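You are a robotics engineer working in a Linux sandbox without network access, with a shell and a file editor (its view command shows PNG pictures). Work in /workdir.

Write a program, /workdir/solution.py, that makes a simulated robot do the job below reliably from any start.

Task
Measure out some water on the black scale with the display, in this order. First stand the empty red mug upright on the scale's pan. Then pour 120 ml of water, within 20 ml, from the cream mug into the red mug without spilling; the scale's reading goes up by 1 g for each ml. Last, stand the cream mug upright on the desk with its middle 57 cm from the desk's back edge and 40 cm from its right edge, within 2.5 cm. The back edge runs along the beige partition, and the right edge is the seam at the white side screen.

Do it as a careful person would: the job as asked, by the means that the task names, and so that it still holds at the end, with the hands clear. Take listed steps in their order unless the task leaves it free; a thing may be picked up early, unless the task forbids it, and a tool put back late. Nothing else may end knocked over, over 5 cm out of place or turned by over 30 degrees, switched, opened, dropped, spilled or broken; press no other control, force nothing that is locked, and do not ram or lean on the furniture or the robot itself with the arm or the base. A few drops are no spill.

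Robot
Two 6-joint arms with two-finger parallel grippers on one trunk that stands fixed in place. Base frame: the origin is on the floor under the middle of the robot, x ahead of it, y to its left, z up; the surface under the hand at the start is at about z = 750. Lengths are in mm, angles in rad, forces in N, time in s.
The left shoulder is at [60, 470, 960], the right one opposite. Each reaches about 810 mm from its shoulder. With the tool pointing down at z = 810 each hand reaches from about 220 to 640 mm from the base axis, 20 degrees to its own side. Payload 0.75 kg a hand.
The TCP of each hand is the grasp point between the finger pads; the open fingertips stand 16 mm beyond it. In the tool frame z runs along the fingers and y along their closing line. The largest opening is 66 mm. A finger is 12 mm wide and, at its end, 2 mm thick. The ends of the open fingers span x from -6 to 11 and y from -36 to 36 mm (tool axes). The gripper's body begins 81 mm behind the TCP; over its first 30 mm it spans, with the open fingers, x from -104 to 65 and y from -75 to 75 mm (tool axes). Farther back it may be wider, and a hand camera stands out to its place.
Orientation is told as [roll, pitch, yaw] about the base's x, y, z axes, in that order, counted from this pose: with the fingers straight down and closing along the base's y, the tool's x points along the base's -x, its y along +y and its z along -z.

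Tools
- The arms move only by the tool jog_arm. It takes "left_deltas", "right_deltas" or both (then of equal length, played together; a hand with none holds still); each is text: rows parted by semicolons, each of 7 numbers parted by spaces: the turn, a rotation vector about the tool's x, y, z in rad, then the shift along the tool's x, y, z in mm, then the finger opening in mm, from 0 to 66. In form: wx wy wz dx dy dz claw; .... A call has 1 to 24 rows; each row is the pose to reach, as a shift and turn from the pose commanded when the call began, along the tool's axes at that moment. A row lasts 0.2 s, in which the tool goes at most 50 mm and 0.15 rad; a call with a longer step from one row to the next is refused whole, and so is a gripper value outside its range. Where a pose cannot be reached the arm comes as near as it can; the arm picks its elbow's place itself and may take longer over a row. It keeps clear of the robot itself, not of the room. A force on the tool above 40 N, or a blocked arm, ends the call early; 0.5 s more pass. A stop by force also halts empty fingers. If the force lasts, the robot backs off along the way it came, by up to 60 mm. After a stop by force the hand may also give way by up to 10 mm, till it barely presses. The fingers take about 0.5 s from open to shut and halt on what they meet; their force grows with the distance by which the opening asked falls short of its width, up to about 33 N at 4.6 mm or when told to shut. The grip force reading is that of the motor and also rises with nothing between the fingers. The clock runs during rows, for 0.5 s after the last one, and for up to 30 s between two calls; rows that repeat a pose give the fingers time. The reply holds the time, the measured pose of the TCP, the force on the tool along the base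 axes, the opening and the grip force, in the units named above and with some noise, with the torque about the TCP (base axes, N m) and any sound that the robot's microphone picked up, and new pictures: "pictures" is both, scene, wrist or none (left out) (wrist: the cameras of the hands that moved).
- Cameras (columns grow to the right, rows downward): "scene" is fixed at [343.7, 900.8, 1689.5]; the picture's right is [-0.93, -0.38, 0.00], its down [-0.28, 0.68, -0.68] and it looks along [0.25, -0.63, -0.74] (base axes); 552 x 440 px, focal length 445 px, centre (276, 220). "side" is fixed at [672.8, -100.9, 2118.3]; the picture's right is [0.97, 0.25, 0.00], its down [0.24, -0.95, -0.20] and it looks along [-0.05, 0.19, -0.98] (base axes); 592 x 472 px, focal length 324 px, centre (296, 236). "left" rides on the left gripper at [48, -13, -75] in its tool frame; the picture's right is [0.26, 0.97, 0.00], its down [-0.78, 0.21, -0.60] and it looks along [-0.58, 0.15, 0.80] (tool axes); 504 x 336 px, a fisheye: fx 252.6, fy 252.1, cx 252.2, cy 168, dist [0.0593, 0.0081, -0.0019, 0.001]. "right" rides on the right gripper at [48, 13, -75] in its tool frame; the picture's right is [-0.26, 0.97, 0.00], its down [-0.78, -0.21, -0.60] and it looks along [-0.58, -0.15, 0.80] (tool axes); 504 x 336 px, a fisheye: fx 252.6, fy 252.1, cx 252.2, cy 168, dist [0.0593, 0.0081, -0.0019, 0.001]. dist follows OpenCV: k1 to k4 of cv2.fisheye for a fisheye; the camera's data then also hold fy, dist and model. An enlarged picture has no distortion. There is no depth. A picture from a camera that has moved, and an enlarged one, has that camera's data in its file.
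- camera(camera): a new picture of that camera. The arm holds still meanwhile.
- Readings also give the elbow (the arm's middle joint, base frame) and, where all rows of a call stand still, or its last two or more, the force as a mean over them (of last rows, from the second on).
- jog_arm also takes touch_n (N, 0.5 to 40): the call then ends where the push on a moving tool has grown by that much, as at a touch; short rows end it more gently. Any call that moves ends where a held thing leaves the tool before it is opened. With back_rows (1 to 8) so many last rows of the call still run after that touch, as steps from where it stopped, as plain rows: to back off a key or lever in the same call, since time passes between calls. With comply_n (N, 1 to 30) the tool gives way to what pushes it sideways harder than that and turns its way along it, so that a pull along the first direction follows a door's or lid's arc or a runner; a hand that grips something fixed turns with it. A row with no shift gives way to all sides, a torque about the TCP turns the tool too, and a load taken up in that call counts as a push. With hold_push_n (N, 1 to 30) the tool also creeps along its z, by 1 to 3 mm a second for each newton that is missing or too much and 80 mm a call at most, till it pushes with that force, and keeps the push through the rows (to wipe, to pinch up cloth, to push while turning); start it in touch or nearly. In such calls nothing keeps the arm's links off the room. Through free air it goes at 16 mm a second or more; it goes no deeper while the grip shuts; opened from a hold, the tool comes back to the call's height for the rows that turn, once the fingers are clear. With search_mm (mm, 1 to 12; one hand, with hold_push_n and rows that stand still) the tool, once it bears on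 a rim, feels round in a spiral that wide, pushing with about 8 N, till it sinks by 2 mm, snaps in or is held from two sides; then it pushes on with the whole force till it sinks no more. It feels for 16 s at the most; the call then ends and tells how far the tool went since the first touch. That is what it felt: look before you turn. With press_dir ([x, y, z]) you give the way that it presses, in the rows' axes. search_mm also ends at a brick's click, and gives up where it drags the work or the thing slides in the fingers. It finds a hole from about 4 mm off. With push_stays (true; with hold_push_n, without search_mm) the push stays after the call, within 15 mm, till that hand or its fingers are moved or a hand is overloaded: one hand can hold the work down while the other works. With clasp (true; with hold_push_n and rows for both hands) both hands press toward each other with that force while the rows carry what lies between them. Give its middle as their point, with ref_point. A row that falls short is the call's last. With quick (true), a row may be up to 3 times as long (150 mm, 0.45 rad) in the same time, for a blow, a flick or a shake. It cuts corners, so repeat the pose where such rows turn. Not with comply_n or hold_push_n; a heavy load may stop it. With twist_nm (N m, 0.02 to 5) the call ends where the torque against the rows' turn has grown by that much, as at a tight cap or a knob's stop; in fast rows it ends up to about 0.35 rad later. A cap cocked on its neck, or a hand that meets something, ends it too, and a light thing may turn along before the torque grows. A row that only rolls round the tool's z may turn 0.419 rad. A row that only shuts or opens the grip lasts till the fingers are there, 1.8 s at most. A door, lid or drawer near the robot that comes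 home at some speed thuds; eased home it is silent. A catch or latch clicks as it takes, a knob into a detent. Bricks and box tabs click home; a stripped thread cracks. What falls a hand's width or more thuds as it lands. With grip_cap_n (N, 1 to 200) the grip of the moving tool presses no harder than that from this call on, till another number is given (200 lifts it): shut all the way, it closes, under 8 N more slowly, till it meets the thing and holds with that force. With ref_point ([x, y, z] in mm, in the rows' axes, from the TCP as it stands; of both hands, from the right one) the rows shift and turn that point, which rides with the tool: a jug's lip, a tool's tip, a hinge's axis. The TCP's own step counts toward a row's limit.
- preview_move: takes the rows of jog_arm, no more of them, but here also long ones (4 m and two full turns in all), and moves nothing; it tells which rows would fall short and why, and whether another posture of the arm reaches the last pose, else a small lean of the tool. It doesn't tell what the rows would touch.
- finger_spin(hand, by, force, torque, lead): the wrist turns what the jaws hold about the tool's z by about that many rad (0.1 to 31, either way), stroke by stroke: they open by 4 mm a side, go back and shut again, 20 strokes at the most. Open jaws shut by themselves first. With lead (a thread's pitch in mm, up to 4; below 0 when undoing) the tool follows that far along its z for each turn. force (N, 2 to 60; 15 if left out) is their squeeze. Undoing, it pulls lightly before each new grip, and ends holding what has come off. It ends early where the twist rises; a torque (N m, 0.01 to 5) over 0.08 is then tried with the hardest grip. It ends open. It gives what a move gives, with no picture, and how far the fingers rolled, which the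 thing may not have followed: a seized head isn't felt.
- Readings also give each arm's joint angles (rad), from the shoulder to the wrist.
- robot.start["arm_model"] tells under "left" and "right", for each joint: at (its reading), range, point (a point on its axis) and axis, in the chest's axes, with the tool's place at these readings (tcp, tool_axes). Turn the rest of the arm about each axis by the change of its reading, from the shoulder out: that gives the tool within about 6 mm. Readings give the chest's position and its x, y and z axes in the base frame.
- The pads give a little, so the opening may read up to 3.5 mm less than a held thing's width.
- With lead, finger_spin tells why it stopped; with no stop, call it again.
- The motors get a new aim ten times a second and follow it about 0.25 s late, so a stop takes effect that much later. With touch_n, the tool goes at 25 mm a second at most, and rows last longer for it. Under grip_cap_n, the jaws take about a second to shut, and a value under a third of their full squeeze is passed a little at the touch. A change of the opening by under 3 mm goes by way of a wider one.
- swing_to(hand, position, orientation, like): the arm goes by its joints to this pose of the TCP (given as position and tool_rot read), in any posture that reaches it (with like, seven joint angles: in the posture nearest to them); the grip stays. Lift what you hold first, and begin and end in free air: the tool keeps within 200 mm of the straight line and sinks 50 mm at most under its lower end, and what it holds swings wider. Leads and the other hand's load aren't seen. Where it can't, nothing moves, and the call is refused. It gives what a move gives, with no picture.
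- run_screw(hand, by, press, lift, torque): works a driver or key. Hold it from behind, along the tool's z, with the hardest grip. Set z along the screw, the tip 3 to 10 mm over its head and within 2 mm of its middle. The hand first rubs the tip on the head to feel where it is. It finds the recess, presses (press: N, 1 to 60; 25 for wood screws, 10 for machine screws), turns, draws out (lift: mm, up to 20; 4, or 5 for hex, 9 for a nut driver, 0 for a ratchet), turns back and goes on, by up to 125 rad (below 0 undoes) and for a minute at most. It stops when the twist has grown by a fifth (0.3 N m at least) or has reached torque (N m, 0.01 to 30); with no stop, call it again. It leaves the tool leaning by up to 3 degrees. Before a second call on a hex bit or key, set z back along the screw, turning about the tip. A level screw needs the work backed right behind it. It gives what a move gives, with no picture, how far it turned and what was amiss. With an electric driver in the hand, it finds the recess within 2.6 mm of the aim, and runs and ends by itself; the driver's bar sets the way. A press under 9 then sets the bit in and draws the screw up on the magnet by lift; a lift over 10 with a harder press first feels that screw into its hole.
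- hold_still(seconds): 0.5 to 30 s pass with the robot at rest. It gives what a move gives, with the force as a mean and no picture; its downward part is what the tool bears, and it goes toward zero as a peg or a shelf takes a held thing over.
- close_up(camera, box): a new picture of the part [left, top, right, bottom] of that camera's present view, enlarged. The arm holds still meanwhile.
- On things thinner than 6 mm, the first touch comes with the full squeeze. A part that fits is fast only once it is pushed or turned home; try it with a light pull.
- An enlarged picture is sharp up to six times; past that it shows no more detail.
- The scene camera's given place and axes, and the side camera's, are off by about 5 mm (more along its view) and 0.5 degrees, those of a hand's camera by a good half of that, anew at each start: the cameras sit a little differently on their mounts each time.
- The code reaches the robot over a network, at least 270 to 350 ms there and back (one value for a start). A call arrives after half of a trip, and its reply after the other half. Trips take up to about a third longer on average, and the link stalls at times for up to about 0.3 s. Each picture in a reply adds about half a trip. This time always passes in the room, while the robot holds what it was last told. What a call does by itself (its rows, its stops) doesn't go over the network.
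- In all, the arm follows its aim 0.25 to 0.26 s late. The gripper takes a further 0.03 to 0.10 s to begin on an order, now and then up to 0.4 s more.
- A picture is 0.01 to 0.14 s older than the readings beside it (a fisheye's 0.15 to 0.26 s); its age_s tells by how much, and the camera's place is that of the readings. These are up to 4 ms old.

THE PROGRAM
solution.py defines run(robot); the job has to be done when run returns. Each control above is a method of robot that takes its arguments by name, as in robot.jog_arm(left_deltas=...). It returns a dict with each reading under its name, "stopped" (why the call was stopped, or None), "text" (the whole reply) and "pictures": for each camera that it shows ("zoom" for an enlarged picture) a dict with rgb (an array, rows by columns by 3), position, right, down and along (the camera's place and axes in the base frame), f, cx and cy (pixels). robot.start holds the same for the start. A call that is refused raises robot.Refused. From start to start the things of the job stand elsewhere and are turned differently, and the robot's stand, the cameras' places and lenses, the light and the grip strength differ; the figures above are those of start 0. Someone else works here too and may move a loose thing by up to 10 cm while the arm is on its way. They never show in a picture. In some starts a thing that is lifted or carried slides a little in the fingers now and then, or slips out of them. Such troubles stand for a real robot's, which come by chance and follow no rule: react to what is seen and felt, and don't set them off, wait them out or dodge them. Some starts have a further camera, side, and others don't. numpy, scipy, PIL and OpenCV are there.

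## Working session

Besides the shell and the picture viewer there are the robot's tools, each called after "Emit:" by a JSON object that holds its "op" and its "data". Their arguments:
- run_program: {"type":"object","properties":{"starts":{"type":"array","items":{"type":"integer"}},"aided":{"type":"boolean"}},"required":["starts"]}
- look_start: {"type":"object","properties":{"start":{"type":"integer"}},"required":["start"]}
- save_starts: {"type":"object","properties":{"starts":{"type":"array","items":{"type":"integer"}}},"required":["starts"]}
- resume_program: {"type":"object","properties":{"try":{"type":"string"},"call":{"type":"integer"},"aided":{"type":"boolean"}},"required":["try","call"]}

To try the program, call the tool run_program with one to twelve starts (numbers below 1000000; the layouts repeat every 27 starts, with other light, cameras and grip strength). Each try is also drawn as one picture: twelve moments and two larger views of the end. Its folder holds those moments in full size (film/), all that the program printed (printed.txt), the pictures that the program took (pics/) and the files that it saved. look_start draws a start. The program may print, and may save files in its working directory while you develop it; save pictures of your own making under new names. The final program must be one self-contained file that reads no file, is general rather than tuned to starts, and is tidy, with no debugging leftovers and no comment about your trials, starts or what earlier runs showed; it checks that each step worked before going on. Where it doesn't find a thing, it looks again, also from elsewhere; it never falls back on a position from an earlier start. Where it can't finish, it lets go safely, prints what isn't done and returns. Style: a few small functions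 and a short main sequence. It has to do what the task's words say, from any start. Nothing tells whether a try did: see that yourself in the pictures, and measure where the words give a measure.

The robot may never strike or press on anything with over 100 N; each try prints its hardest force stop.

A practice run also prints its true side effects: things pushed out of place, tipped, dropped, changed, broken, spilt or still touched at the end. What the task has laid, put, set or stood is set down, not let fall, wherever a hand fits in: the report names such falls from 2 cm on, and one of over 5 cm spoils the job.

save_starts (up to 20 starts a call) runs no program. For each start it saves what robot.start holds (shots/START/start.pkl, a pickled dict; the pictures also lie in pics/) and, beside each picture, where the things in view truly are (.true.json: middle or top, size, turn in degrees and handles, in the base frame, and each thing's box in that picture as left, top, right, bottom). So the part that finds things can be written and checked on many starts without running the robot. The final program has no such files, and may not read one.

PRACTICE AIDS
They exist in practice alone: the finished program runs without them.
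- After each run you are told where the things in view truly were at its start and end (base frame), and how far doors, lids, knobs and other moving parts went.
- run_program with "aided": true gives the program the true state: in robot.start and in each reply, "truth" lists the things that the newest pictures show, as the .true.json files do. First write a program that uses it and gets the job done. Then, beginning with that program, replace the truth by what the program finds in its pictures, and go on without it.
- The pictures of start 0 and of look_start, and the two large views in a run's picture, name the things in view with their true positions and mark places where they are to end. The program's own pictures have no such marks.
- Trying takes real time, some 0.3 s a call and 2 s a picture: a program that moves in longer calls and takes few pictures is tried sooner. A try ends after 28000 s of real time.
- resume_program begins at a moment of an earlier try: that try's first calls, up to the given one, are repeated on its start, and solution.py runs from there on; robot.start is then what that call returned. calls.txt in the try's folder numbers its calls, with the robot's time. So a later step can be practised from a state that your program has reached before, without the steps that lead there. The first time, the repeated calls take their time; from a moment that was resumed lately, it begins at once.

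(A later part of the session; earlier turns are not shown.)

```bash
cd /workdir; cat src/d_sight.py; cat src/b_vision.py
```

```text
# ---------------------------------------------------------------- looking

FIXED_ERROR, HAND_ERROR = [6, 6, 8, 0.009, 0.009, 0.009], [3, 3, 3, 0.005, 0.005, 0.005]
JOINT_ERROR, PLAY = [0.04, 0.02, 0.04, 0.08, 0.04, 0.07], np.array([0.003, 0.004, 0.004, 0.012, 0.008, 0.008])
ERRORS = {'scene': FIXED_ERROR, 'side': FIXED_ERROR, 'desk': [20, 20, 0.1, 1e-4, 1e-4, 0.03],
          'left': HAND_ERROR, 'left joints': JOINT_ERROR, 'left play': PLAY,
          'right': HAND_ERROR, 'right joints': JOINT_ERROR, 'right play': PLAY}
PART = {name: slice(6 * i, 6 * i + 6) for i, name in enumerate(ERRORS)}
POSTURE_ERROR = [1.0, 1.0, 1.0, 0.003, 0.003, 0.003]


class Sight:
    """Finds the things; learns from each look how far the cameras, the arms' joints and the desk are off."""

    def __init__(self, robot, arms):
        self.robot, self.arms = robot, {arm.side: arm for arm in arms}
        self.fixed = [camera for camera in ('scene', 'side') if camera in robot.start['pictures']]
        self.errors, self.covariance = np.zeros(6 * len(ERRORS)), np.diag(np.ravel(list(ERRORS.values())) ** 2)
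        for arm in arms:
            arm.offsets, arm.play = (self.errors[PART[arm.side + part]] for part in (' joints', ' play'))
        self.scale, self.red, self.cream, self.desk = Scale(), Mug('red mug', EMPTY_MASS), Mug('cream mug', FULL_MASS), Desk()
        self.things, self.known, self.seen, self.whole, self.white = [self.scale, self.red, self.cream], [], {}, {}, {}

    def unlearn(self, name, spread):
        """Makes one kind of error independent of the others, and this uncertain."""
        part = PART[name]
        self.covariance[part] = self.covariance[:, part] = 0
        self.covariance[part, part] = np.diag(np.square(spread))

    def linked(self, body, pose_at, spread):
        """Gives a body the pose that the errors imply, and notes how it depends on them."""
        body.place(*pose_at(self.errors), spread)
        moved = [pose_at(self.errors + step) for step in 1e-4 * np.eye(len(self.errors))]
        body.links = np.array([np.r_[p - body.p, turn_of(R @ body.R.T)] for p, R in moved]).T / 1e-4
        return body

    def view(self, camera, picture, joints=None):
        """A view of a picture just taken, or of an earlier one that was taken at these joint angles."""
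        def pose_at(errors):
            shift, twist = errors[PART[camera]].reshape(2, 3)
            if camera in self.fixed:
                return picture['position'] + shift, turn(twist)
            p0, R0 = forward(camera, joints)
            p, R = forward(camera, joints + errors[PART[camera + ' joints']] + fresh * errors[PART[camera + ' play']])
            return p + R @ (R0.T @ (picture['position'] - p0) + shift), R @ turn(twist) @ R0.T

        fresh = joints is None
        joints = self.arms[camera].joints if camera in self.arms and fresh else joints
        spread = EXACT if camera in self.fixed else np.multiply(POSTURE_ERROR, 1 if fresh else 2)
        view = View(picture, self.white.setdefault(camera, white_of(picture)), self.linked(Body(Z, np.eye(3), EXACT), pose_at, spread))
        view.camera, view.joints = camera, joints
        return view

    def take(self, camera, around=None):
        """A new view; with points given, an enlarged one that shows them, if the camera can."""
        if camera in self.arms:
            self.arms[camera].note(self.robot.hold_still(seconds=0.5))
        if around is None:
            self.whole[camera] = self.robot.camera(camera=camera)['pictures'][camera]
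            return self.view(camera, self.whole[camera])
        pixels = self.view(camera, self.whole[camera]).project(around)
        size = np.array(self.whole[camera]['rgb'].shape[1::-1])
        low, high = pixels.min(0).clip(0, size - 40), pixels.max(0).clip(40, size)
        box = [int(value) for value in (*low, *np.maximum(high, low + 40))]
        return self.view(camera, self.robot.close_up(camera=camera, box=box)['pictures']['zoom'])

    def track(self, thing, views):
        """Finds a thing where it was or elsewhere on the desk; gives the views that agree on it."""
        places = grid(np.arange(140, 860, 6), np.arange(-520, 680, 6), [DESK_Z]).reshape(-1, 3)
        if thing is self.scale or self.scale in self.known:
            places[:, 2] += (SCALE_Z - DESK_Z) * (thing is self.scale or self.scale.covers(places))
        finds = []
        for view in views:
            trials = [fitted(thing, thing.p, thing.R, view)] if thing in self.known else []
            if not any(trial.share > 0.6 for trial in trials):
                trials += [fitted(thing, *pose, view) for pose in thing.candidates(view, places)]
            finds += [(trial, view) for trial in trials if trial.share > 0.3]

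        def backing(find):
            return {view: trial.share for trial, view in sorted(finds, key=lambda other: other[0].share)
                    if norm(trial.p - find[0].p) < 20}

        def merit(find):
            nearness = 1 + 2 * (norm(find[0].p - find[1].mount.p) < 200)
            return sum(backing(find).values()) + 0.2 * nearness * find[0].share

        best = max(finds, key=merit, default=None)
        if best is None or sum(backing(best).values()) < 0.5:
            return []
        thing.place(best[0].p, best[0].R, thing.spread)
        self.known = list(dict.fromkeys([*self.known, thing]))
        return list(backing(best))

    def held(self):
        return [mug for mug in (self.red, self.cream) if mug.holder]

    def learn(self, pairs):
        """Fits things and cameras together, and takes over what that tells about the errors."""
        bodies = list(dict.fromkeys(body for thing, view in pairs for body in (thing, view.mount)))
        links = np.concatenate([getattr(body, 'links', np.zeros((6, len(self.errors)))) for body in bodies])
        before = links @ self.covariance @ links.T + np.diag(np.concatenate([body.spread for body in bodies]) ** 2)
        shares, after = adjust(pairs, bodies, before)
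        gain = self.covariance @ links.T @ np.linalg.inv(before)
        change = gain @ np.concatenate([body.drift() for body in bodies])
        self.errors += change
        self.covariance += np.diag((0.05 * change) ** 2) - gain @ (before - after) @ gain.T
        return shares

    def look(self, *arms, first=False):
        """Finds all things anew with the fixed cameras and these arms' ones; at first, these need aiming."""
        for arm in arms:
            arm.play[:] = 0
            self.unlearn(arm.side + ' play', PLAY * (1 + 5 * arm.load))
        for mug in self.held():
            mug.ride()
        around = None if first else np.concatenate([thing.p + 160 * CUBE for thing in self.things])
        views = [self.take(camera, around) for camera in self.fixed] + [self.take(arm.side) for arm in arms]
        for mug in self.held():
            mug.ride()
        for view in views[1:] if first and self.known else []:
            aim(view, self.known, (2.5 if view.camera in self.fixed else 11) * DEG)
            adjust([(thing, view) for thing in self.known], [view.mount], np.diag([10, 10, 10, 0.1, 0.1, 0.1]) ** 2)
        self.seen = {thing: self.track(thing, views if self.known or not first else views[:1]) for thing in self.things}
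        pairs = [(thing, view) for thing in self.things for view in self.seen[thing]]
        if any(first or view.camera in self.arms for _, view in pairs):
            self.learn(pairs)
        elif pairs:
            things = [thing for thing in self.things if self.seen[thing]]
            adjust(pairs, things, np.diag(np.ravel([thing.spread for thing in things]) ** 2))
        for mug in (self.red, self.cream):
            if mug.holder:
                mug.note_hold(mug.holder)
            elif self.seen[mug]:
                mug.find_handle(self.seen[mug])
        return views

    def renewed(self, views):
        return [self.view(view.camera, view.picture, view.joints) for view in views]

    def fit_desk(self, views):
        """Fits the desk's edges; from here on the fixed cameras and the desk count as known."""
        p, R = self.desk.p, self.desk.R
        self.linked(self.desk, lambda errors: (p + errors[PART['desk']][:3], turn(errors[PART['desk']][3:]) @ R), EXACT)
        self.learn([(self.desk, view) for view in self.renewed(views)])
        for camera in self.fixed:
            self.unlearn(camera, np.zeros(6))

    def mark(self):
        """Where the cream mug is to end."""
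        return self.desk.at([-FROM_BACK, FROM_RIGHT, 0])

    def grams(self, arms):
        """What the scale shows to the first camera that sees it clearly; None if none does."""
        for camera in [arm.side for arm in arms] + self.fixed:
            view = self.take(camera, self.scale.at(DISPLAY_AT + CUBE * [40, 55, 0]))
            value, match = fitted(self.scale, self.scale.p, self.scale.R, view).display(view)
            if match > 0.8:
                return value
        return None

# ---------------------------------------------------------------- fitting models to pictures

LIGHT, YELLOW, RED = range(3)
STEP, RIDGE = 1, 2


class Body:
    """A pose that pictures may correct; spread tells how far off it may be (three shifts, three turns)."""

    def __init__(self, p, R, spread):
        self.place(p, R, spread)

    def place(self, p, R, spread):
        self.p, self.R = np.array(p, float), np.array(R)
        self.guess, self.spread = (self.p, self.R), np.array(spread, float)

    def drift(self):
        return np.r_[self.p - self.guess[0], turn_of(self.R @ self.guess[1].T)]

    def at(self, local):
        return self.p + np.asarray(local) @ self.R.T


class View:
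    """A picture as light, yellowness and redness. Its mount is the camera's true place and its turn from its data."""

    def __init__(self, picture, white, mount):
        self.picture, self.mount = picture, mount
        r, g, b = cv2.split(picture['rgb'].astype(np.float32) / np.float32(white))
        self.channels = [cv2.GaussianBlur(c, (0, 0), 0.7) for c in ((r + g + b) / 3, g - b, r - g)]

    def project(self, points):
        pic = self.picture
        q = (points - self.mount.p) @ self.mount.R @ np.array([pic['right'], pic['down'], pic['along']]).T
        if pic.get('model') == 'fisheye':
            off = np.hypot(q[..., 0], q[..., 1]) + 1e-9
            angle = np.minimum(np.arctan2(off, q[..., 2]), 1.5)
            scale = angle * np.polyval([*pic['dist'][::-1], 1], angle ** 2) / off
        else:
            scale = 1 / np.maximum(q[..., 2], 1e-3)
        return q[..., :2] * scale[..., None] * [pic['f'], pic.get('fy', pic['f'])] + [pic['cx'], pic['cy']]

    def sample(self, image, pixels):
        """Values of an image at these pixels; nan outside it."""
        flat = np.clip(pixels, -9, 9999).reshape(-1, pixels.shape[-2], 2).astype(np.float32)
        parts = [cv2.remap(image, flat[i:i + 30000], None, cv2.INTER_LINEAR, borderValue=np.nan)
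                 for i in range(0, len(flat), 30000)]
        return np.concatenate(parts).reshape(pixels.shape[:-1])

    def read(self, channel, points):
        return self.sample(self.channels[channel], self.project(points))


def white_of(picture):
    """The colour of the plain bright surfaces in a whole picture."""
    pixels = picture['rgb'].reshape(-1, 3)[::7].astype(float)
    return np.median(pixels[pixels.min(1) >= np.percentile(pixels.min(1), 70)], axis=0)


def find_edge(view, points, tangents, inner, channel, kind, least, reach):
    """Looks across a model curve for its step or ridge; gives the curve's normals, the hits and which are good."""
    pixels = view.project(points)
    along = unit(view.project(points + tangents) - pixels)
    normals = along[:, ::-1] * [1, -1]
    normals *= np.sign(np.sum(normals * (pixels - view.project(inner)), -1, keepdims=True))
    per_mm = view.picture['f'] / norm(points - view.mount.p).mean()
    reach = max(reach * per_mm, 2.5)
    width = max(1.0, reach / 12, (0.4 if kind == STEP else 1.0) * per_mm)
    count = int(2 * reach / width) + 8
    offsets = np.arange(-count, count + 1) * width / 2
    profile = view.sample(view.channels[abs(channel)], pixels[:, None] + offsets[:, None] * normals[:, None])
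    response = -gaussian_filter1d(profile, 2, order=kind, truncate=3) * (5 if kind == STEP else 12) * np.sign(least)
    response = np.nan_to_num(response)
    favoured = np.minimum(response, 6 * abs(least)) + 0.1 * response
    best = np.argmax((favoured * np.exp(-(offsets / reach) ** 2))[:, 7:-7], axis=1) + 7
    rows = np.arange(len(points))
    for _ in range(3):
        best = np.clip(best + np.sign(response[rows, best + 1] - response[rows, best - 1]).astype(int)
                       * (np.maximum(response[rows, best + 1], response[rows, best - 1]) > response[rows, best]),
                       1, 2 * count - 1)
    before, peak, after = (response[rows, best + k] for k in (-1, 0, 1))
    shift = offsets[best] + np.clip((before - after) / (before + after - 2 * peak - 1e-9), -1, 1) * width / 4
    good = (peak > abs(least)) & (before > 0) & (after > 0)
    return normals, pixels + shift[:, None] * normals, good, per_mm


def adjust(pairs, bodies, covariance, reaches=(14, 10, 7, 5, 3.5, 2.5, 2.5)):
    """Moves the bodies, things or camera mounts, till the outline of each pair's thing lies on its view's edges.

    Gives the share of each outline that found its edge, and the bodies' covariance after the fit.
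    """
    slot = {body: slice(6 * i, 6 * i + 6) for i, body in enumerate(bodies)}
    stiffness = np.linalg.inv(covariance)
    for reach in reaches:
        rows, misses, noises, owners = [], [], [], []
        totals = np.zeros(len(pairs))
        for i, (thing, view) in enumerate(pairs):
            for points, tangents, inner, *look in thing.curves(view.mount.p):
                normals, hits, good, per_mm = find_edge(view, points, tangents, inner, *look, reach)
                totals[i] += len(points)
                points, normals, hits = points[good], normals[good], hits[good]
                pixels = view.project(points)
                slope = np.stack([np.sum((view.project(points + e) - pixels) * normals, -1) for e in (X, Y, Z)], -1)
                row = np.zeros((len(points), len(stiffness)))
                for body, sign in ((thing, 1), (view.mount, -1)):
                    if body in slot:
                        row[:, slot[body]] = sign * np.c_[slope, np.cross(points - body.p, slope)]
                rows.append(row / per_mm)
                misses.append(np.sum((hits - pixels) * normals, -1) / per_mm)
                noises.append(np.full(len(points), 0.6 + 0.5 / per_mm))
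                owners.append(np.full(len(points), i))
        rows, misses, noises, owners = map(np.concatenate, (rows, misses, noises, owners))
        pull = stiffness @ np.concatenate([body.drift() for body in bodies])
        change = np.zeros(len(stiffness))
        for slack in (1.0, 0.6, 0.4, 0.25, 0.25):
< truncated lines 278-306 >
...     inside, outside = (view.read(channel, eye + 300 * (rays + k * across) @ turns) for k in (-1, 1))
                scores = scores + np.nan_to_num(np.clip((inside - outside) / (2 * least), -1, 1)).sum(1)
    scores = scores - 6 * norm(turn_of(turns)) / widest
    view.mount.R = turns[np.argmax(scores)] @ view.mount.R


def peaks(scores, places, count, apart):
    """Indices of the best scores, no two of them at nearby places."""
    scores, found = scores.copy(), []
    for _ in range(count):
        found.append(int(np.argmax(scores)))
        scores[norm(places - places[found[-1]]) < apart] = -np.inf
    return found


# ---------------------------------------------------------------- the things

STANDING = [80, 80, 0.3, 0.002, 0.002, 0.002]
LYING = [80, 80, 0.3, 0.002, 0.002, 0.5]
HELD = [8, 8, 8, 0.12, 0.12, 0.12]
EXACT = [0.3, 0.3, 0.3, 0.0003, 0.0003, 0.0003]


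class Mug(Body):
    """Its place is the middle of its foot; its z runs up its axis and its x towards the handle."""

    def __init__(self, name, mass):
        super().__init__(Z * DESK_Z, np.eye(3), STANDING)
        self.name, self.is_red, self.mass, self.holder, self.hold = name, 'red' in name, mass, None, None

    def note_hold(self, arm):
        """Notes the pose of the tool that holds it, in its own axes."""
        p, R = arm.pose()
        self.holder, self.hold = arm, ((p - self.p) @ self.R, self.R.T @ R)

    def stand(self, foot, R):
        self.holder = None
        self.place(foot, R, STANDING)

    def ride(self):
        p, R = self.holder.pose()
        self.place(p - R @ self.hold[1].T @ self.hold[0], R @ self.hold[1].T, HELD)

    def tint(self, view):
        """How much each pixel looks like this mug's glaze, from 0 to 1."""
        light, yellow, red = view.channels
        if self.is_red:
            return np.clip((red - 0.08) / 0.15, 0, 1) * (yellow < 0.3 * red + 0.05)
        return np.clip((yellow - 0.04) / 0.08, 0, 1) * (red < 0.6 * yellow + 0.03) * (light > 0.45)

    def curves(self, eye):
        local = (eye - self.p) @ self.R
        facing, half = azimuth(local), np.arccos(min(MUG_R / norm(local[:2]), 0.99))
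        near = facing + np.linspace(-half, half, 22)[1:-1]
        far = facing + np.linspace(half, 2 * np.pi - half, 26)[1:-1]
        glaze = (RED, STEP, 0.08) if self.is_red else (YELLOW, STEP, 0.04)
        middle, top = self.at(Z * MUG_H / 2), self.at(Z * MUG_H)

        def arc(angles, radius, height):
            return self.at(radius * heading(angles) + height * Z), heading(angles + np.pi / 2) @ self.R.T

        sides = MUG_R * heading(facing + np.array([[half], [-half]])) + np.linspace(10, MUG_H - 6, 12)[:, None] * Z
        found = [(self.at(sides.reshape(-1, 3)), self.R[:, 2], middle, *glaze),
                 (*arc(near if local[2] > 0 else far, MUG_R - 1, 1.0), middle, *glaze)]
        if self.holder and norm(local) < 200 and local[2] < MUG_H + 35:
            found[1] = (*arc(near, WALL_R - 0.7, MUG_H), middle, LIGHT, STEP, 0.08)
        if local[2] < MUG_H + 0.02 * norm(local):
            return found + [(*arc(near, MUG_R - 0.5, MUG_H - 0.5), middle, *glaze)]
        if self.is_red:
            return found + [(*arc(near, WALL_R, MUG_H), top, RED, STEP, -0.08),
                            (*arc(far, WALL_R - 0.8, MUG_H - 0.5), top, LIGHT, RIDGE, 0.04)]
        return found + [(*arc(np.r_[near, far], WALL_R, MUG_H - 0.5), top, LIGHT, RIDGE, 0.03),
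                        (*arc(far[::2], MUG_R - 0.5, MUG_H - 0.5), middle, *glaze)]

    def slips(self):
        """The poses that the mug would have if it had swung or slid in the fingers."""
        pinch, axis = self.at(self.hold[0]), self.R @ self.hold[1][:, 1]
        swings = turn(np.outer([0, -9, 9, -18, 18], axis) * DEG)
        return [(pinch + R @ (self.p - slide * self.R[:, 2] - pinch), R @ self.R) for R in swings for slide in (0, 12)][1:]

    def candidates(self, view, feet):
        """The few of these places at which an upright mug best explains the picture's colours."""
        if self.holder:
            return self.slips()
        towards = view.mount.p - feet
        facing = azimuth(towards)[:, None]
        half = np.arccos(np.minimum(MUG_R / norm(towards[:, :2]), 0.99))[:, None]
        spots = [(a, 0) for a in (-0.7, -0.35, 0, 0.35, 0.7)] + [(a, h) for a in (-1, 1) for h in (0.2, 0.5, 0.8)]
        spots += [(a, 1) for a in ((-0.6, -0.3, 0, 0.3, 0.6) if self.is_red else (-1.7, -1.35, 1.35, 1.7, 2))]
        angles, heights = np.array(spots).T
        outwards = heading(facing + half * angles)
        rim = feet[:, None] + MUG_R * outwards + heights[:, None] * MUG_H * Z
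        across = outwards + np.outer((heights == 1) * 1.0 - (heights == 0), Z)
        if self.is_red:
            across[:, heights == 1] -= 2 * outwards[:, heights == 1]
        tint = self.tint(view).astype(np.float32)
        inside, outside = (view.sample(tint, view.project(rim + k * across)) for k in (-5, 5))
        scores = np.nan_to_num(inside - outside).mean(1)
        return [(foot, np.eye(3)) for foot in feet[peaks(scores, feet, 3, 30)]]

    def find_handle(self, views):
        """Turns the mug about its axis to where the pictures show its handle, or at least leave room for it."""
        angles = np.arange(72) * 5 * DEG
        bow = np.array([(50, 84), (58, 83), (66, 77), (71, 66), (70, 54), (64, 41), (55, 30), (48, 24)])
        points = self.at(heading(angles)[:, None] * bow[:, :1] + bow[:, 1:] * Z)
        body = self.at((heading(angles)[:, None] * (MUG_R + 2) + np.outer([0, MUG_H], Z)).reshape(-1, 3))
        scores = np.zeros(len(angles))
        for view in views:
            telling = np.ones(view.channels[0].shape, np.uint8)
            hull = cv2.convexHull(np.clip(view.project(body), -5000, 5000).round().astype(np.int32))
            cv2.fillConvexPoly(telling, hull, 0)
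            tint = self.tint(view)
            evidence = np.where(tint > 0, 1.5 * tint - 0.5, -0.5 * (view.channels[LIGHT] > 0.5)) * telling
            scores += np.nan_to_num(view.sample(evidence.astype(np.float32), view.project(points))).mean(1)
        scores = gaussian_filter1d(scores, 1, mode='wrap')
        self.place(self.p, self.R @ turn(Z * angles[np.argmax(scores)]), self.spread)
        return scores.max() - scores[np.abs(wrap(angles - angles[np.argmax(scores)])) > 50 * DEG].max()


def rectangle(half, margin, count):
    """Points on a rectangle's sides, short of its corners, with their tangents and outward directions."""
    spread = np.linspace(-1, 1, count)[:, None]
    sides = [(sign * half[i] * out + spread * (half[1 - i] - margin) * along, along, sign * out)
             for i, (out, along) in enumerate(((X, Y), (Y, X))) for sign in (-1, 1)]
    return [np.concatenate([np.broadcast_to(side[k], (count, 3)) for side in sides]) for k in range(3)]


GLYPHS = """
....+++.... ....+++.... ...++++.... ...++++.... ......+++.. ..+++++++.. ....+++.... .+++++++++. ...++++.... ...++++....
..+#####+.. ...+###+... ..+#####+.. .++#####+.. .....+###+. .########+. ..++####+.. +#########. .++#####+.. ..+#####+..
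.+###+###+. .+#####+... .+#######+. .+#######+. ....+####+. .###++++++. ..#######+. +#########. .+##++###+. .+###+###+.
.+##...##+. .+#++##+... .##+...###. +##+..+##+. ....+####.. .##+....... .+##+..##+. ......+##+. +##+...###. +##+..+##+.
.##+...+##. .++.+##+... .+++...+##. .++....##+. ...+#++##.. .##+....... .##+....... ......+##.. +##+...###. +##+...+##.
+##+...+##. ....+##+... .......###. ......+##+. ..+##++##.. .##+++++... +##+.++.... .....+##+.. .##+..+##+. +##+...+##+
+##+...+##+ ....+##+... ......+##+. ....++##+.. ..+#+.+##.. .########.. +##++###+.. .....+#+... .+###+##+.. +##+...+##+
+##+...+##+ ....+##+... .....+##+.. ...+###+... .+#+..+##.. +###++###+. +####+###+. ....+##+... ..+#####+.. .###+++###+
+##+...+##+ ....+##+... ...++##+... ....++###+. +##+..+##.. .+++...###. +##+...+##. ....+#+.... .+##+.+##+. .+########+
.##+...+##. ....+##+... ..+###+.... .......###. +##++++##++ .......+##+ +##+...+##+ ...+##+.... +##+...+##. ...+++++##+
.##+...+##. ....+##+... ..###+..... .++....+##. +########## .......+##+ .##+...+##+ ...+##..... +##+...+##+ .......+##.
.+##...##+. ....+##+... .+##+...... +##+...+##. ++++++###++ +##+...+##. .+##...+##. ...##+..... +##+...+##+ .+#+..+##+.
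.+###+###+. .++++##+++. +####+++++. .###+++##+. ......+##.. .###+++##+. .+##+++##+. ...##+..... .###+++##+. .+##++###+.
..+#####+.. .#########+ +#########+ .+######+.. ......+##.. .+######+.. ..+#####+.. ..+##+..... .+######+.. ..######+..
....+++.... .+++++++++. .+++++++++. ...+++++... .......++.. ...+++++... ....++++... ...+++..... ...+++++... ...++++....
""".split()


def glyph(digit, blur):
    """How a digit of the display looks, at two pixels a millimetre."""
    light = np.float32([[-'.+#'.index(spot) for spot in line] for line in GLYPHS[digit::10]])
    return cv2.GaussianBlur(cv2.resize(np.pad(light, 2), None, fx=2, fy=2), (0, 0), blur)[4:-4, 4:-4]


class Scale(Body):
    """Its place is the middle of its top; its x runs from the display towards the pan."""
    name = 'scale'

    def __init__(self):
        super().__init__(Z * SCALE_Z, np.eye(3), LYING)

    def curves(self, eye):
        points, tangents, outwards = rectangle(SCALE_HALF, 22, 16)
        points = points - 3.0 * Z * (np.sum((eye - self.at(points)) @ self.R * outwards, -1) > 0)[:, None]
        pane, pane_tangents, _ = rectangle(DISPLAY_HALF, 3, 8)
        return [(self.at(points), tangents @ self.R.T, self.p, LIGHT, STEP, -0.12),
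                (self.at(pane + DISPLAY_AT), pane_tangents @ self.R.T, self.at(DISPLAY_AT), LIGHT, STEP, 0.15)]

    def candidates(self, view, places):
        """The few places and turns at which a dark slab with a pale green display best explains the picture."""
        light, _, red = view.channels
        green = (np.clip(-red / 0.08, 0, 1) * np.clip((light - 0.5) / 0.2, 0, 1)).astype(np.float32)
        around = 10 * heading(np.arange(6) * 60 * DEG)
        scores = np.nan_to_num(view.sample(green, view.project(places[:, None] + around))).mean(1)
        displays = places[peaks(scores, places, 40, 12)]
        turns = turn(np.arange(72)[:, None] * 5 * DEG * Z)
        rim, _, outwards = rectangle(SCALE_HALF, 22, 5)
        pane, _, pane_outwards = rectangle(DISPLAY_HALF, 5, 3)
        pale = np.r_[rim + 8 * outwards - DISPLAY_AT, pane - 4 * pane_outwards]
        dark = np.r_[rim - 6 * outwards - DISPLAY_AT, pane + 5 * pane_outwards]
        pale, dark = (view.read(LIGHT, displays[:, None, None] + spots @ turns.transpose(0, 2, 1)) for spots in (pale, dark))
        scores = np.nan_to_num(np.clip(pale - dark, -0.4, 0.4)).mean(-1)
        best = peaks(scores.max(1), displays, 3, 30)
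        return [(displays[i] - turns[scores[i].argmax()] @ DISPLAY_AT, turns[scores[i].argmax()]) for i in best]

    def display(self, view):
        """The three digits that a picture shows, and how well the worst of them matches."""
        face = view.read(LIGHT, self.at(DISPLAY_AT + grid(np.arange(13.5, -9, -0.5), np.arange(29, -12, -0.5), [0])[:, :, 0]))
        face = np.nan_to_num(face)
        scores = np.array([[[cv2.matchTemplate(face[:, left:left + 36], glyph(digit, blur), cv2.TM_CCOEFF_NORMED)
                             for digit in range(10)] for left in (0, 22, 44)] for blur in (0.5, 1.5, 2.5)])
        scores = maximum_filter(scores, (1, 1, 1, 3, 3)).transpose(0, 3, 4, 1, 2).reshape(-1, 3, 10)
        best = scores[np.argmax(scores.max(2).sum(1))]
        return int(best.argmax(1) @ [100, 10, 1]), best.max(1).min()

    def covers(self, points):
        return np.all(np.abs((points - self.p) @ self.R)[..., :2] < SCALE_HALF, axis=-1)


class Desk(Body):
    """Its place is its back right corner; its x runs towards the back and its y to the left."""
    name = 'desk'

    def __init__(self):
        super().__init__(Z * DESK_Z, np.eye(3), EXACT)

    def curves(self, eye):
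        back = [np.outer(np.linspace(y, y + 180, 10), Y) for y in range(100, 900, 200)]
        seam = np.outer(np.linspace(-SCREEN_LENGTH - 15, -SCREEN_LENGTH - 215, 30), X)
        return [(self.at(seam), self.R[:, 0], self.at(seam + 20 * Y), LIGHT, RIDGE, -0.02)] + [
            (self.at(part), self.R[:, 1], self.at(part - 20 * X), YELLOW, STEP, -0.06) for part in back]

    @staticmethod
    def colours(view, points):
        """How beige, and how plainly pale, a picture is at these points."""
        beige = np.clip(np.minimum(view.read(RED, points) / 0.06, view.read(YELLOW, points) / 0.1), 0, 1)
        return np.nan_to_num(beige), (beige < 0.4) & (view.read(LIGHT, points) > 0.45)

    def find_back(self, views, scale):
        """Puts the back edge where grey turns to beige along a line; gives how clearly it does."""
        turns = turn((azimuth(scale.R[:, 0]) + np.arange(-40, 41) * DEG)[:, None] * Z)
        spots = grid(np.arange(150, 900, 4), np.arange(-450, 451, 30), [DESK_Z - SCALE_Z])[:, :, 0]
        points = scale.p + np.einsum('aij,bcj->abci', turns, spots)
        scores = 0
        for view in views:
            beige, pale = self.colours(view, points)
            scores = scores + (beige[:, 6:] * beige[:, 4:-2] * pale[:, :-6] * pale[:, 1:-5]).sum(-1)
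        angle, step = np.unravel_index(np.argmax(gaussian_filter1d(scores, 1)), scores.shape)
        self.place(points[angle, step + 3, 15], turns[angle], EXACT)
        return scores.max()

    def find_screen(self, views):
        """Slides the corner along the back edge to where the screen cuts off the partition; gives how clearly."""
        offsets = np.arange(-1200, -100, 5)
        points = self.at(grid([0], offsets, np.arange(30, 131, 10))[0])
        scores = 0
        for view in views:
            beige, pale = (uniform_filter1d(part * 1.0, 8, axis=0) for part in self.colours(view, points))
            from_left, from_right = ((np.roll(beige, -k, 0) * np.roll(pale, k, 0)).mean(1) for k in (4, -4))
            scores = scores + np.where((view.mount.p - self.p) @ self.R[:, 1] > offsets, from_left, from_right)
        best = np.argmax(scores[8:-8]) + 8
        self.place(self.at(offsets[best] * Y), self.R, EXACT)
        return scores[best]

    def find_seam(self, views):
        """Slides the corner onto the thin dark line before the screen; gives how far that stands out."""
        offsets = np.arange(-90, 90, 1.0)
        points = self.at(grid(np.arange(-SCREEN_LENGTH - 215, -SCREEN_LENGTH - 15, 5), offsets, [0])[:, :, 0])
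        offsets, scores = offsets[6:-6], 0
        for view in views:
            light = view.read(LIGHT, points)
            sides = np.minimum(light[:, :-12], light[:, 12:])
            dark = np.clip(np.nan_to_num(sides - light[:, 6:-6]) * (sides > 0.5) / 0.05, 0, 1)
            scores = scores + gaussian_filter1d(dark.sum(0), 2)
        best = np.argmax(scores)
        self.place(self.at(offsets[best] * Y), self.R, EXACT)
        return scores[best] / (2 + scores[np.abs(offsets - offsets[best]) > 20].max())
```

```bash
cd /workdir; cat dev/trace.py dev/ft.py dev/t5.py dev/sum.py; cat build.sh; ls runs | tail -8; tail -60 runs/025_start27/trace.txt | cut -c1-220
```

```text
# ---- development only: trace
import time as _time, traceback as _tb
_OUT = open('trace.txt', 'w'); _J = {}
def T(*a):
    if 'robot' not in _J: return
    r = _J['robot']; print(f'[{len(r.log) - 1:3d} t={r.t:5.0f}]', *a, file=_OUT, flush=True)
def _truth():
    out = {}
    for n, kw, r in _J['robot'].log[-4:]:
        if isinstance(r, dict):
            for t in (r.get('truth') or []): out[(t['name'], tuple(t.get('centre', t.get('top', ()))))] = t
    return list(out.values())
def _wrap(cls, name, after=None, before=None):
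    f = getattr(cls, name)
    def g(self, *a, **k):
        if before: before(self, *a, **k)
        r = f(self, *a, **k)
        if after: after(self, r, *a, **k)
        return r
    setattr(cls, name, g)
def _hd(h): return f'r{norm(h[0][:2]):.0f} bite{MUG_H - h[0][2]:.0f} lean{np.arcsin(h[1][:, 2] @ heading(azimuth(h[0]) + np.pi / 2)) / DEG:.0f} roll{np.arcsin(h[1][:, 2] @ heading(azimuth(h[0]))) / DEG:.0f}' if h else ''
def _after_look(s, views, *a, **k):
    th = _truth(); out = 'look ' + ''.join(v.camera[0:2] + ' ' for v in views)
    for t in s.things:
        out += f"| {t.name} {''.join(v.camera[:2] for v in s.seen[t])} "
        if t.name == 'scale':
            c = [x for x in th if x['name'] == 'post scale pan']
            if c: out += f"{(t.at(PAN_AT) - c[-1]['top']).round().astype(int)}"
        else:
            mid = t.at([19, 0, 47.5]); c = [x for x in th if x['name'] == 'mug']
            if c:
                x = min(c, key=lambda x: norm(mid - x['centre']))
                out += f"{(mid - x['centre']).round().astype(int)} h{wrap(azimuth(t.R[:, 0]) - x['yaw'] * DEG) / DEG:.0f}"
                if t.holder or x['tilt']: out += f" tilt {np.arccos(min(t.R[2, 2], 1)) / DEG:.1f}/{x['tilt']} hold {_hd(t.hold)} gap {t.holder.gap if t.holder else ''}"
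    T(out + ''.join(f' | play {x.side[0]} {x.play / DEG}' for x in a))
_wrap(Sight, 'look', _after_look)
_wrap(Scale, 'display', lambda s, r, v: T('display', v.camera, r))
for _n in ('find_back', 'find_screen', 'find_seam'): _wrap(Desk, _n, lambda s, r, *a, n=_n: T(n, round(float(r), 1), s.at([-570, 400, 0])))
_wrap(Job, 'take', before=lambda s, m, a, p, R: T('TAKE', m.name.split()[0], a.side, p, 'lean', round(np.arccos(-R[2, 2]) / DEG), 'facing', round(azimuth(R[:, 1]) / DEG - 90), 'grip-handle', round(wrap(azimuth(p - m.p) - azimuth(m.R[:, 0])) / DEG)))
_wrap(Job, 'set_down', before=lambda s, m, f, R: T('SET', m.name, f, 'handle', round(azimuth(R[:, 0]) / DEG)))
_wrap(Job, 'relay', lambda s, r, m, l, d: T('relay', r, d))
_wrap(Job, 'weigh', lambda s, r, *a: T('WEIGH', r))
_wrap(Planner, 'route', lambda s, r, *a: T('route', [p.round().astype(int).tolist() for p, R in r]))
_wrap(Arm, 'settle', lambda s, r, p, R, **k: T('settle', s.side, p, s.pose()[0] - p, turn_of(s.pose()[1] @ R.T) / DEG, 'elbow', round(s.joints[2], 2), 'M', round(moments(s.side, s.joints, s.load)[1], 2)))
_burst = burst
def burst(flow, top):
    T('BURST', round(flow, 1), round(top, 1)); return _burst(flow, top)
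_init = Job.__init__
def _i(self, robot): _J['job'] = self; _init(self, robot)
Job.__init__ = _i
_mi = Failure.__init__
def _m(self, *a): T('!!!', type(self).__name__, *a); _mi(self, *a)
Failure.__init__ = _m
_run = run
def run(robot):
    robot = _J['robot'] = Recorder(robot, DROP_SIDE)
    try: _run(robot)
    except Exception:
        T(_tb.format_exc()); print(_tb.format_exc()[-600:])
    finally:
        j = _J['job']; T('END poured', j.poured, 'mark', j.sight.mark())
        robot.save()
DROP_SIDE = False
_wrap(Job, 'tip', lambda s, r, *a: T('reached', round(s.reached, 1)))
_wrap(Job, 'lift', lambda s, r, m, p, R: T('lifted', m.holder.pose()[0] - p, 'M', round(moments(m.holder.side, m.holder.joints, m.mass)[1], 2)))
import sys,pickle,numpy as np
np.set_printoptions(precision=2,suppress=True,linewidth=220)
log=pickle.load(open(f'/workdir/runs/{sys.argv[1]}/log.pkl','rb'))
a,b=int(sys.argv[2]),int(sys.argv[3]); side=sys.argv[4]
for i,(n,kw,r) in enumerate(log):
    if a<=i<=b and isinstance(r,dict) and side+'_ft_force' in r:
        k=kw.get(side+'_deltas','')
        rows=k.split(';')
        print(i,n,len(rows) if k else '',np.array(r[side+'_position']),'F',np.array(r[side+'_ft_force']),'T',np.array(r[side+'_wrist_torque']),'q',np.array(r[side+'_joint angles']),r[side+'_opening'],'STOP' if r.get('stopped') else '')
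        if len(sys.argv)>5 and k:
            for x in rows: print('      ',np.array(x.split(),float))
from replay import *
class Stop(Exception): pass
def setup(s):
    r=Replay('/workdir/runs/015_start0/log.pkl'); job=Job(r); T=truth_of(things(s)); sg=job.sight
    for t in sg.things: t.place(T[t.name.split()[0]][0],spin(Z,T[t.name.split()[0]][1]),t.spread)
    sg.desk.place(T['desk'][0],spin(Z,T['desk'][1]),EXACT); job.locate=lambda *a:None
    return job
def M(arm,pose,hold,load):
    j=inverse(arm.side,*compose(pose,hold))
    return 'X' if j is None else f'M{moments(arm.side,j,load,pose[0]+pose[1][:,2]*47)[1]:.2f}/e{j[2]:.2f}'
if __name__=='__main__':
  for s in map(int,sys.argv[1:]):
    job=setup(s); plan=job.plan; t0=time.time(); out=[]
    job.sight.look=lambda *a:[]
    def spots(mug,views):
        sp=job.sight.desk.at(grid(np.arange(-660,-300,30),np.arange(100,800,30),[0]).reshape(-1,3))
        discs=sp[:,None]+54*heading(ANGLES[::2])
        return sp[~job.scale.covers(discs).any(1)&(norm(sp-job.sight.mark())>70)&(sp[:,0]>230)&(norm(sp-mug.p)>90)]
    plan.free_spots=spots
    def fetch(mug,onward):
      for _ in range(3):
        later=onward(); lm=later.min(); later=later-min(lm,99); costs=plan.picking(mug)+later
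        if costs.min()>RELAY_COST and job.relay(mug,later,costs.min()): out.append('RELAYED'); continue
        r,c=np.unravel_index(np.argmin(costs),costs.shape); h=plan.holds[r]
        out.append(f"{mug.name[0].upper()} {costs.min():.1f}+{lm:.1f} {h.arm.side[0]} lean{h.lean/DEG:.0f} s{h.side} γ{wrap(ANGLES[c])/DEG:.0f} "+M(h.arm,(mug.p,mug.R@spin(Z,ANGLES[c])),h.pose,mug.mass))
        mug.hold=compose((np.zeros(3),spin(Z,ANGLES[c])),h.settled); mug.holder=h.arm
        if mug is job.cream and later.shape==plan.free_lip.shape and np.isinf(later[np.isinf(plan.free_lip)]).all():
            co=plan.pouring(h.arm,mug.hold,job.red.p)+job.clear_of_red_handle(); g=ANGLES[np.argmin(co)]
            ol=plan.outlooks(job.other(h.arm),g) if costs.min()<np.inf else []; ph=pouring_hold(mug.hold)
            out.append(f'pour {co.min():.1f} g{wrap(g)/DEG:.0f} '+M(h.arm,beside(job.red.p,g,h.arm),ph,.55)+' '+' '.join(M(h.arm,tilted(job.red.p,g,t,5,12),ph,.43) for t in (34,70))+(f' out {ol[0][0]:.1f}' if ol else ' NO OUTLOOK'))
            mug.mass=.43; put(mug,job.sight.mark); raise Stop
        return
    def put(mug,place,wish=0,middle=0):
        foot=place(); costs=plan.standing(mug,mug.holder,mug.hold,foot,False)+plan.handle_room(mug,foot)+wish; R=spin(Z,ANGLES[np.argmin(costs)])
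        out.append(f'put {foot[:2].round()} {costs.min():.1f} h{wrap(ANGLES[np.argmin(costs)])/DEG:.0f} '+M(mug.holder,(foot,R),mug.hold,mug.mass)); mug.holder=None; mug.place(foot,R,STANDING)
    job.fetch,job.put=fetch,put
    try: job.pour()
    except Stop: pass
    print(s,' | '.join(out),f'{time.time()-t0:.0f}s',flush=True)
import sys,glob,re,pickle; sys.path.insert(0,'/workdir/dev')
from replay import *
for d in sorted(sum((glob.glob(f'/workdir/runs/{a}_start*') for a in sys.argv[1:]),[]),key=lambda d:(d[:17],int(d.split('start')[1]))):
    s=int(d.split('start')[1]); out=[]
    for l in open(d+'/trace.txt'):
        t=l[14:].strip()
        if t.startswith('TAKE'): w=t.split(); out.append(f"{w[1][0].upper()}{w[2][0]}{w[w.index('lean')+1]}")
        elif t.startswith('BURST'): out.append('B'+t.split()[2])
        elif t.startswith('reached'): out[-1]+='/'+t.split()[1]
        elif t.startswith('WEIGH'): out.append(t.split()[1])
        elif t.startswith('!!!') or 'Error' in l: out.append(l[:5]+t[:90])
        elif t.startswith('find_seam'): out.append('seam'+t.split()[1])
        elif t.startswith('route') and ', 885]' in t: out.append('HIGH')
        elif t.startswith('END'): out.append(l[5:13])
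    log=pickle.load(open(d+'/log.pkl','rb')); T=truth_of(things(s%27)); goal=T['desk'][0]+spin(Z,T['desk'][1])@[-570,400,0]
    ms=[t for n,k,r in log if isinstance(r,dict) for t in (r.get('truth') or []) if t['name']=='mug' and t['centre'][2]<805][-1:]
    for m in ms:
        c=np.array(m['centre']); e=(c-9.5*heading(m['yaw']*DEG)-goal)[:2]; out.append(f"goal {e.round()} (bbox {norm((c-goal)[:2]):.0f}, axis {norm((c-19*heading(m['yaw']*DEG)-goal)[:2]):.0f})")
    print(d.split('/')[-1],*out)
#!/bin/sh
cd /workdir
if [ "$1" = final ]; then cat src/[a-g]_*.py > solution.py
else cat src/[a-g]_*.py dev/rec.py dev/trace.py > solution.py; for x in "$@"; do echo "$x" >> solution.py; done; fi
python -c "import ast;ast.parse(open('/workdir/solution.py').read())"
024_start19
024_start2
025_start0
025_start12
025_start19
025_start21
025_start27
025_start9
[ 81 t=  159] lifted [-2.5  0.5 32.2] M 0.97
[ 85 t=  162] look sc si le | scale scsi [ 7  5 -1]| red mug sclesi [7 4 0] h4 tilt 9.8/10 hold r36 bite13 lean34 roll2 gap 7.0| cream mug scsi [6 2 0] h-0 | play l [-0.1  0.2 -0.  -0.4 -0.3  0.3]
[ 85 t=  162] route [[454, 88, 787], [658, 150, 787], [658, 150, 787]]
[ 91 t=  172] look sc si le | scale sisc [ 7  5 -1]| red mug silesc [7 7 2] h4 tilt 0.7/1 hold r37 bite13 lean34 roll1 gap 7.0| cream mug lescsi [6 3 0] h-0 | play l [-0.1 -0.  -0.1  0.3  0.4 -0.5]
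[ 91 t=  172] SET red mug [657.7 150.5 767.1] handle 30
[ 92 t=  175] settle left [631.2 125.  860.8] [-2.3 -0.2 -0.8] [0.1 0.3 0.1] elbow 0.95 M 1.27
[101 t=  190] look sc si le | scale scsi [ 7  5 -1]| red mug lesisc [7 4 0] h0| cream mug sclesi [6 3 0] h-0 | play l [-0.   0.1  0.   0.4  0.1 -0. ]
[103 t=  190] look sc si | scale scsi [ 7  5 -1]| red mug sisc [8 4 0] h0| cream mug scsi [6 2 0] h-0
[105 t=  190] look sc si | scale scsi [ 7  5 -1]| red mug sisc [8 4 0] h0| cream mug scsi [6 2 0] h-0
[114 t=  216] look sc si ri | scale scsi [ 7  5 -1]| red mug siscri [8 4 0] h0| cream mug risisc [7 1 1] h5 | play r [ 0.1  0.  -0.   0.1  0.  -0.1]
[114 t=  216] TAKE cream right [541.6 -71.6 827.1] lean 38 facing 45 grip-handle -103
[115 t=  220] settle right [541.6 -71.6 869.1] [ 0.5 -0.  -1. ] [ 0.   0.  -0.2] elbow 1.38 M 0.96
[119 t=  229] lifted [-12.4 -11.8  30.8] M 1.27
[123 t=  232] look sc si ri | scale scsi [ 7  5 -1]| red mug sisc [8 4 0] h0| cream mug riscsi [ 7  2 -1] h4 tilt 7.0/7 hold r34 bite12 lean-30 roll3 gap 7.4 | play r [ 0.  -0.  -0.2  0.   0.8 -0. ]
[123 t=  232] route [[555, -102, 787], [437, 21, 787], [437, 21, 787]]
[128 t=  239] look sc si ri | scale scsi [ 7  5 -1]| red mug sisc [8 4 0] h0| cream mug risisc [ 7  2 -2] h3 tilt 1.1/1 hold r33 bite13 lean-31 roll2 gap 7.4 | play r [ 0.   0.  -0.2 -0.2  0.5  0. ]
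[128 t=  239] SET cream mug [437.   20.7 749.5] handle -100
[129 t=  243] settle right [406.2  33.7 843.7] [ 1.4 -1.   0.8] [ 0.  -0.  -0.2] elbow 1.32 M 1.31
[138 t=  256] look sc si ri | scale riscsi [ 7  5 -1]| red mug sisc [8 4 0] h0| cream mug riscsi [7 2 0] h3 | play r [ 0.  -0.   0.   0.   0.  -0.1]
[138 t=  256] relay True inf
[148 t=  280] look sc si le | scale scsi [ 7  5 -1]| red mug sisc [8 4 0] h0| cream mug scsi [7 2 0] h3 | play l [0. 0. 0. 0. 0. 0.]
[148 t=  280] TAKE cream left [400.2  14.3 826.5] lean 45 facing -90 grip-handle -72
[149 t=  284] settle left [400.2  14.3 868.5] [ 1.4 -0.5  0.4] [-0.1 -0.3 -0. ] elbow 1.58 M 0.89
[152 t=  291] lifted [-0.5  0.9 32.7] M 1.19
[156 t=  293] look sc si le | scale scsi [ 7  5 -1]| red mug sisc [8 4 0] h0| cream mug lescsi [ 6  1 -2] h-0 tilt 0.6/2 hold r35 bite14 lean43 roll4 gap 9.6 | play l [-0.1  0.3  0.2 -0.1  0.1  0.3]
[156 t=  293] route [[433, 20, 787], [552, 121, 787], [552, 121, 787]]
[165 t=  311] look sc si le ri | scale scsi [ 7  5 -1]| red mug risisc [8 5 0] h0| cream mug leriscsi [8 3 0] h0 tilt 1.6/2 hold r36 bite14 lean42 roll6 gap 9.6 | play l [ 0.1  0.1 -0.1  0.3  0.5  0. ] | play r [0.  0.  
[168 t=  316] display right (665, np.float32(0.1998418))
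[169 t=  316] display scene (300, np.float32(0.9392703))
[172 t=  320] display right (347, np.float32(0.38700253))
[173 t=  320] display scene (300, np.float32(0.9401112))
[173 t=  320] WEIGH 300
[175 t=  328] settle left [640.3  83.7 962.5] [-1.4 -0.9  2.5] [ 0.5 -0.4 -0.4] elbow 1.18 M 1.41
[181 t=  332] look sc si le ri | scale sirisc [ 7  5 -2]| red mug sirisc [8 5 0] h-3| cream mug leriscsi [8 4 0] h-0 tilt 31.0/32 hold r33 bite13 lean43 roll5 gap 9.2 | play l [-0.   0.1  0.2  0.6  0.7  0.5] | play r [-0
[182 t=  336] settle left [651.   86.  961.3] [1.3 1.2 1. ] [ 0.2 -0.3  0.2] elbow 1.13 M 1.44
[188 t=  341] look sc si le ri | scale sirisc [ 7  5 -2]| red mug sirisc [8 5 0] h-3| cream mug lescrisi [8 4 0] h1 tilt 32.8/34 hold r34 bite13 lean42 roll6 gap 9.0 | play l [0.  0.2 0.1 0.1 0.5 0.2] | play r [-0.  -0. 
[188 t=  341] BURST 48.0 67.0
[195 t=  352] look sc si le ri | scale sirisc [ 7  5 -2]| red mug siscri [8 5 0] h-3| cream mug rilescsi [8 4 0] h1 tilt 45.6/47 hold r33 bite12 lean42 roll6 gap 9.0 | play l [ 0.1  0.2 -0.  -0.2  0.2  0.2] | play r [-0.
[195 t=  352] reached 66.8
[198 t=  357] display right (407, np.float32(0.93628776))
[201 t=  361] display right (407, np.float32(0.9365755))
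[201 t=  361] WEIGH 407
[204 t=  368] settle left [651.2  93.9 954.4] [ 1.8 -0.  -1.6] [0.2 0.  0.1] elbow 1.2 M 1.36
[210 t=  373] look sc si le ri | scale sirisc [ 7  5 -2]| red mug siscri [8 5 0] h-3| cream mug sclerisi [8 4 0] h1 tilt 47.3/48 hold r34 bite13 lean42 roll6 gap 9.0 | play l [ 0.2  0.2  0.  -0.1  0.2  0.1] | play r [ 0.
[210 t=  373] BURST 66.8 69.1
[217 t=  384] look sc si le ri | scale sirisc [ 7  5 -2]| red mug siscri [8 5 0] h-3| cream mug lescrisi [8 3 0] h1 tilt 49.1/50 hold r34 bite13 lean42 roll6 gap 9.0 | play l [ 0.1  0.2  0.  -0.2  0.3  0.2] | play r [-0.
[217 t=  384] reached 69.0
[220 t=  388] display right (427, np.float32(0.9447689))
[223 t=  392] display right (427, np.float32(0.9447824))
[223 t=  392] WEIGH 427
[225 t=  396] !!! Mishap the left arm was stopped: stopped in row 5 (left hand): the force on the tool passed its limit at 40 N (the readings are from after the stop); the commanded pose is now the measured one
[227 t=  402] route [[655, 55, 885], [437, 19, 885], [437, 19, 769]]
[230 t=  407] !!! Mishap the left arm was stopped: stopped in row 3 (left hand): the force on the tool passed its limit at 40 N (the readings are from after the stop); the commanded pose is now the measured one
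[231 t=  409] SET cream mug [645.5  52.8 768. ] handle -44
[233 t=  417] settle left [628.7  23.1 862.2] [-1.9  0.6 -0.7] [ 0.   0.3 -0.1] elbow 0.68 M 1.45
[243 t=  437] look sc si | scale scsi [ 7  5 -2]| red mug sisc [7 5 1] h-3| cream mug scsi [-7  9 16] h-127 tilt 0.0/89 hold r34 bite13 lean42 roll6 gap 
[245 t=  437] look sc si | scale scsi [ 7  5 -2]| red mug sisc [7 5 1] h-3| cream mug  [-7  9 16] h-127 tilt 0.0/89 hold r34 bite13 lean42 roll6 gap 
[245 t=  437] relay False inf
[245 t=  437] !!! Failure there is no way to take the cream mug
[245 t=  437] END poured 127 mark [564.2  20.9 749.5]
```

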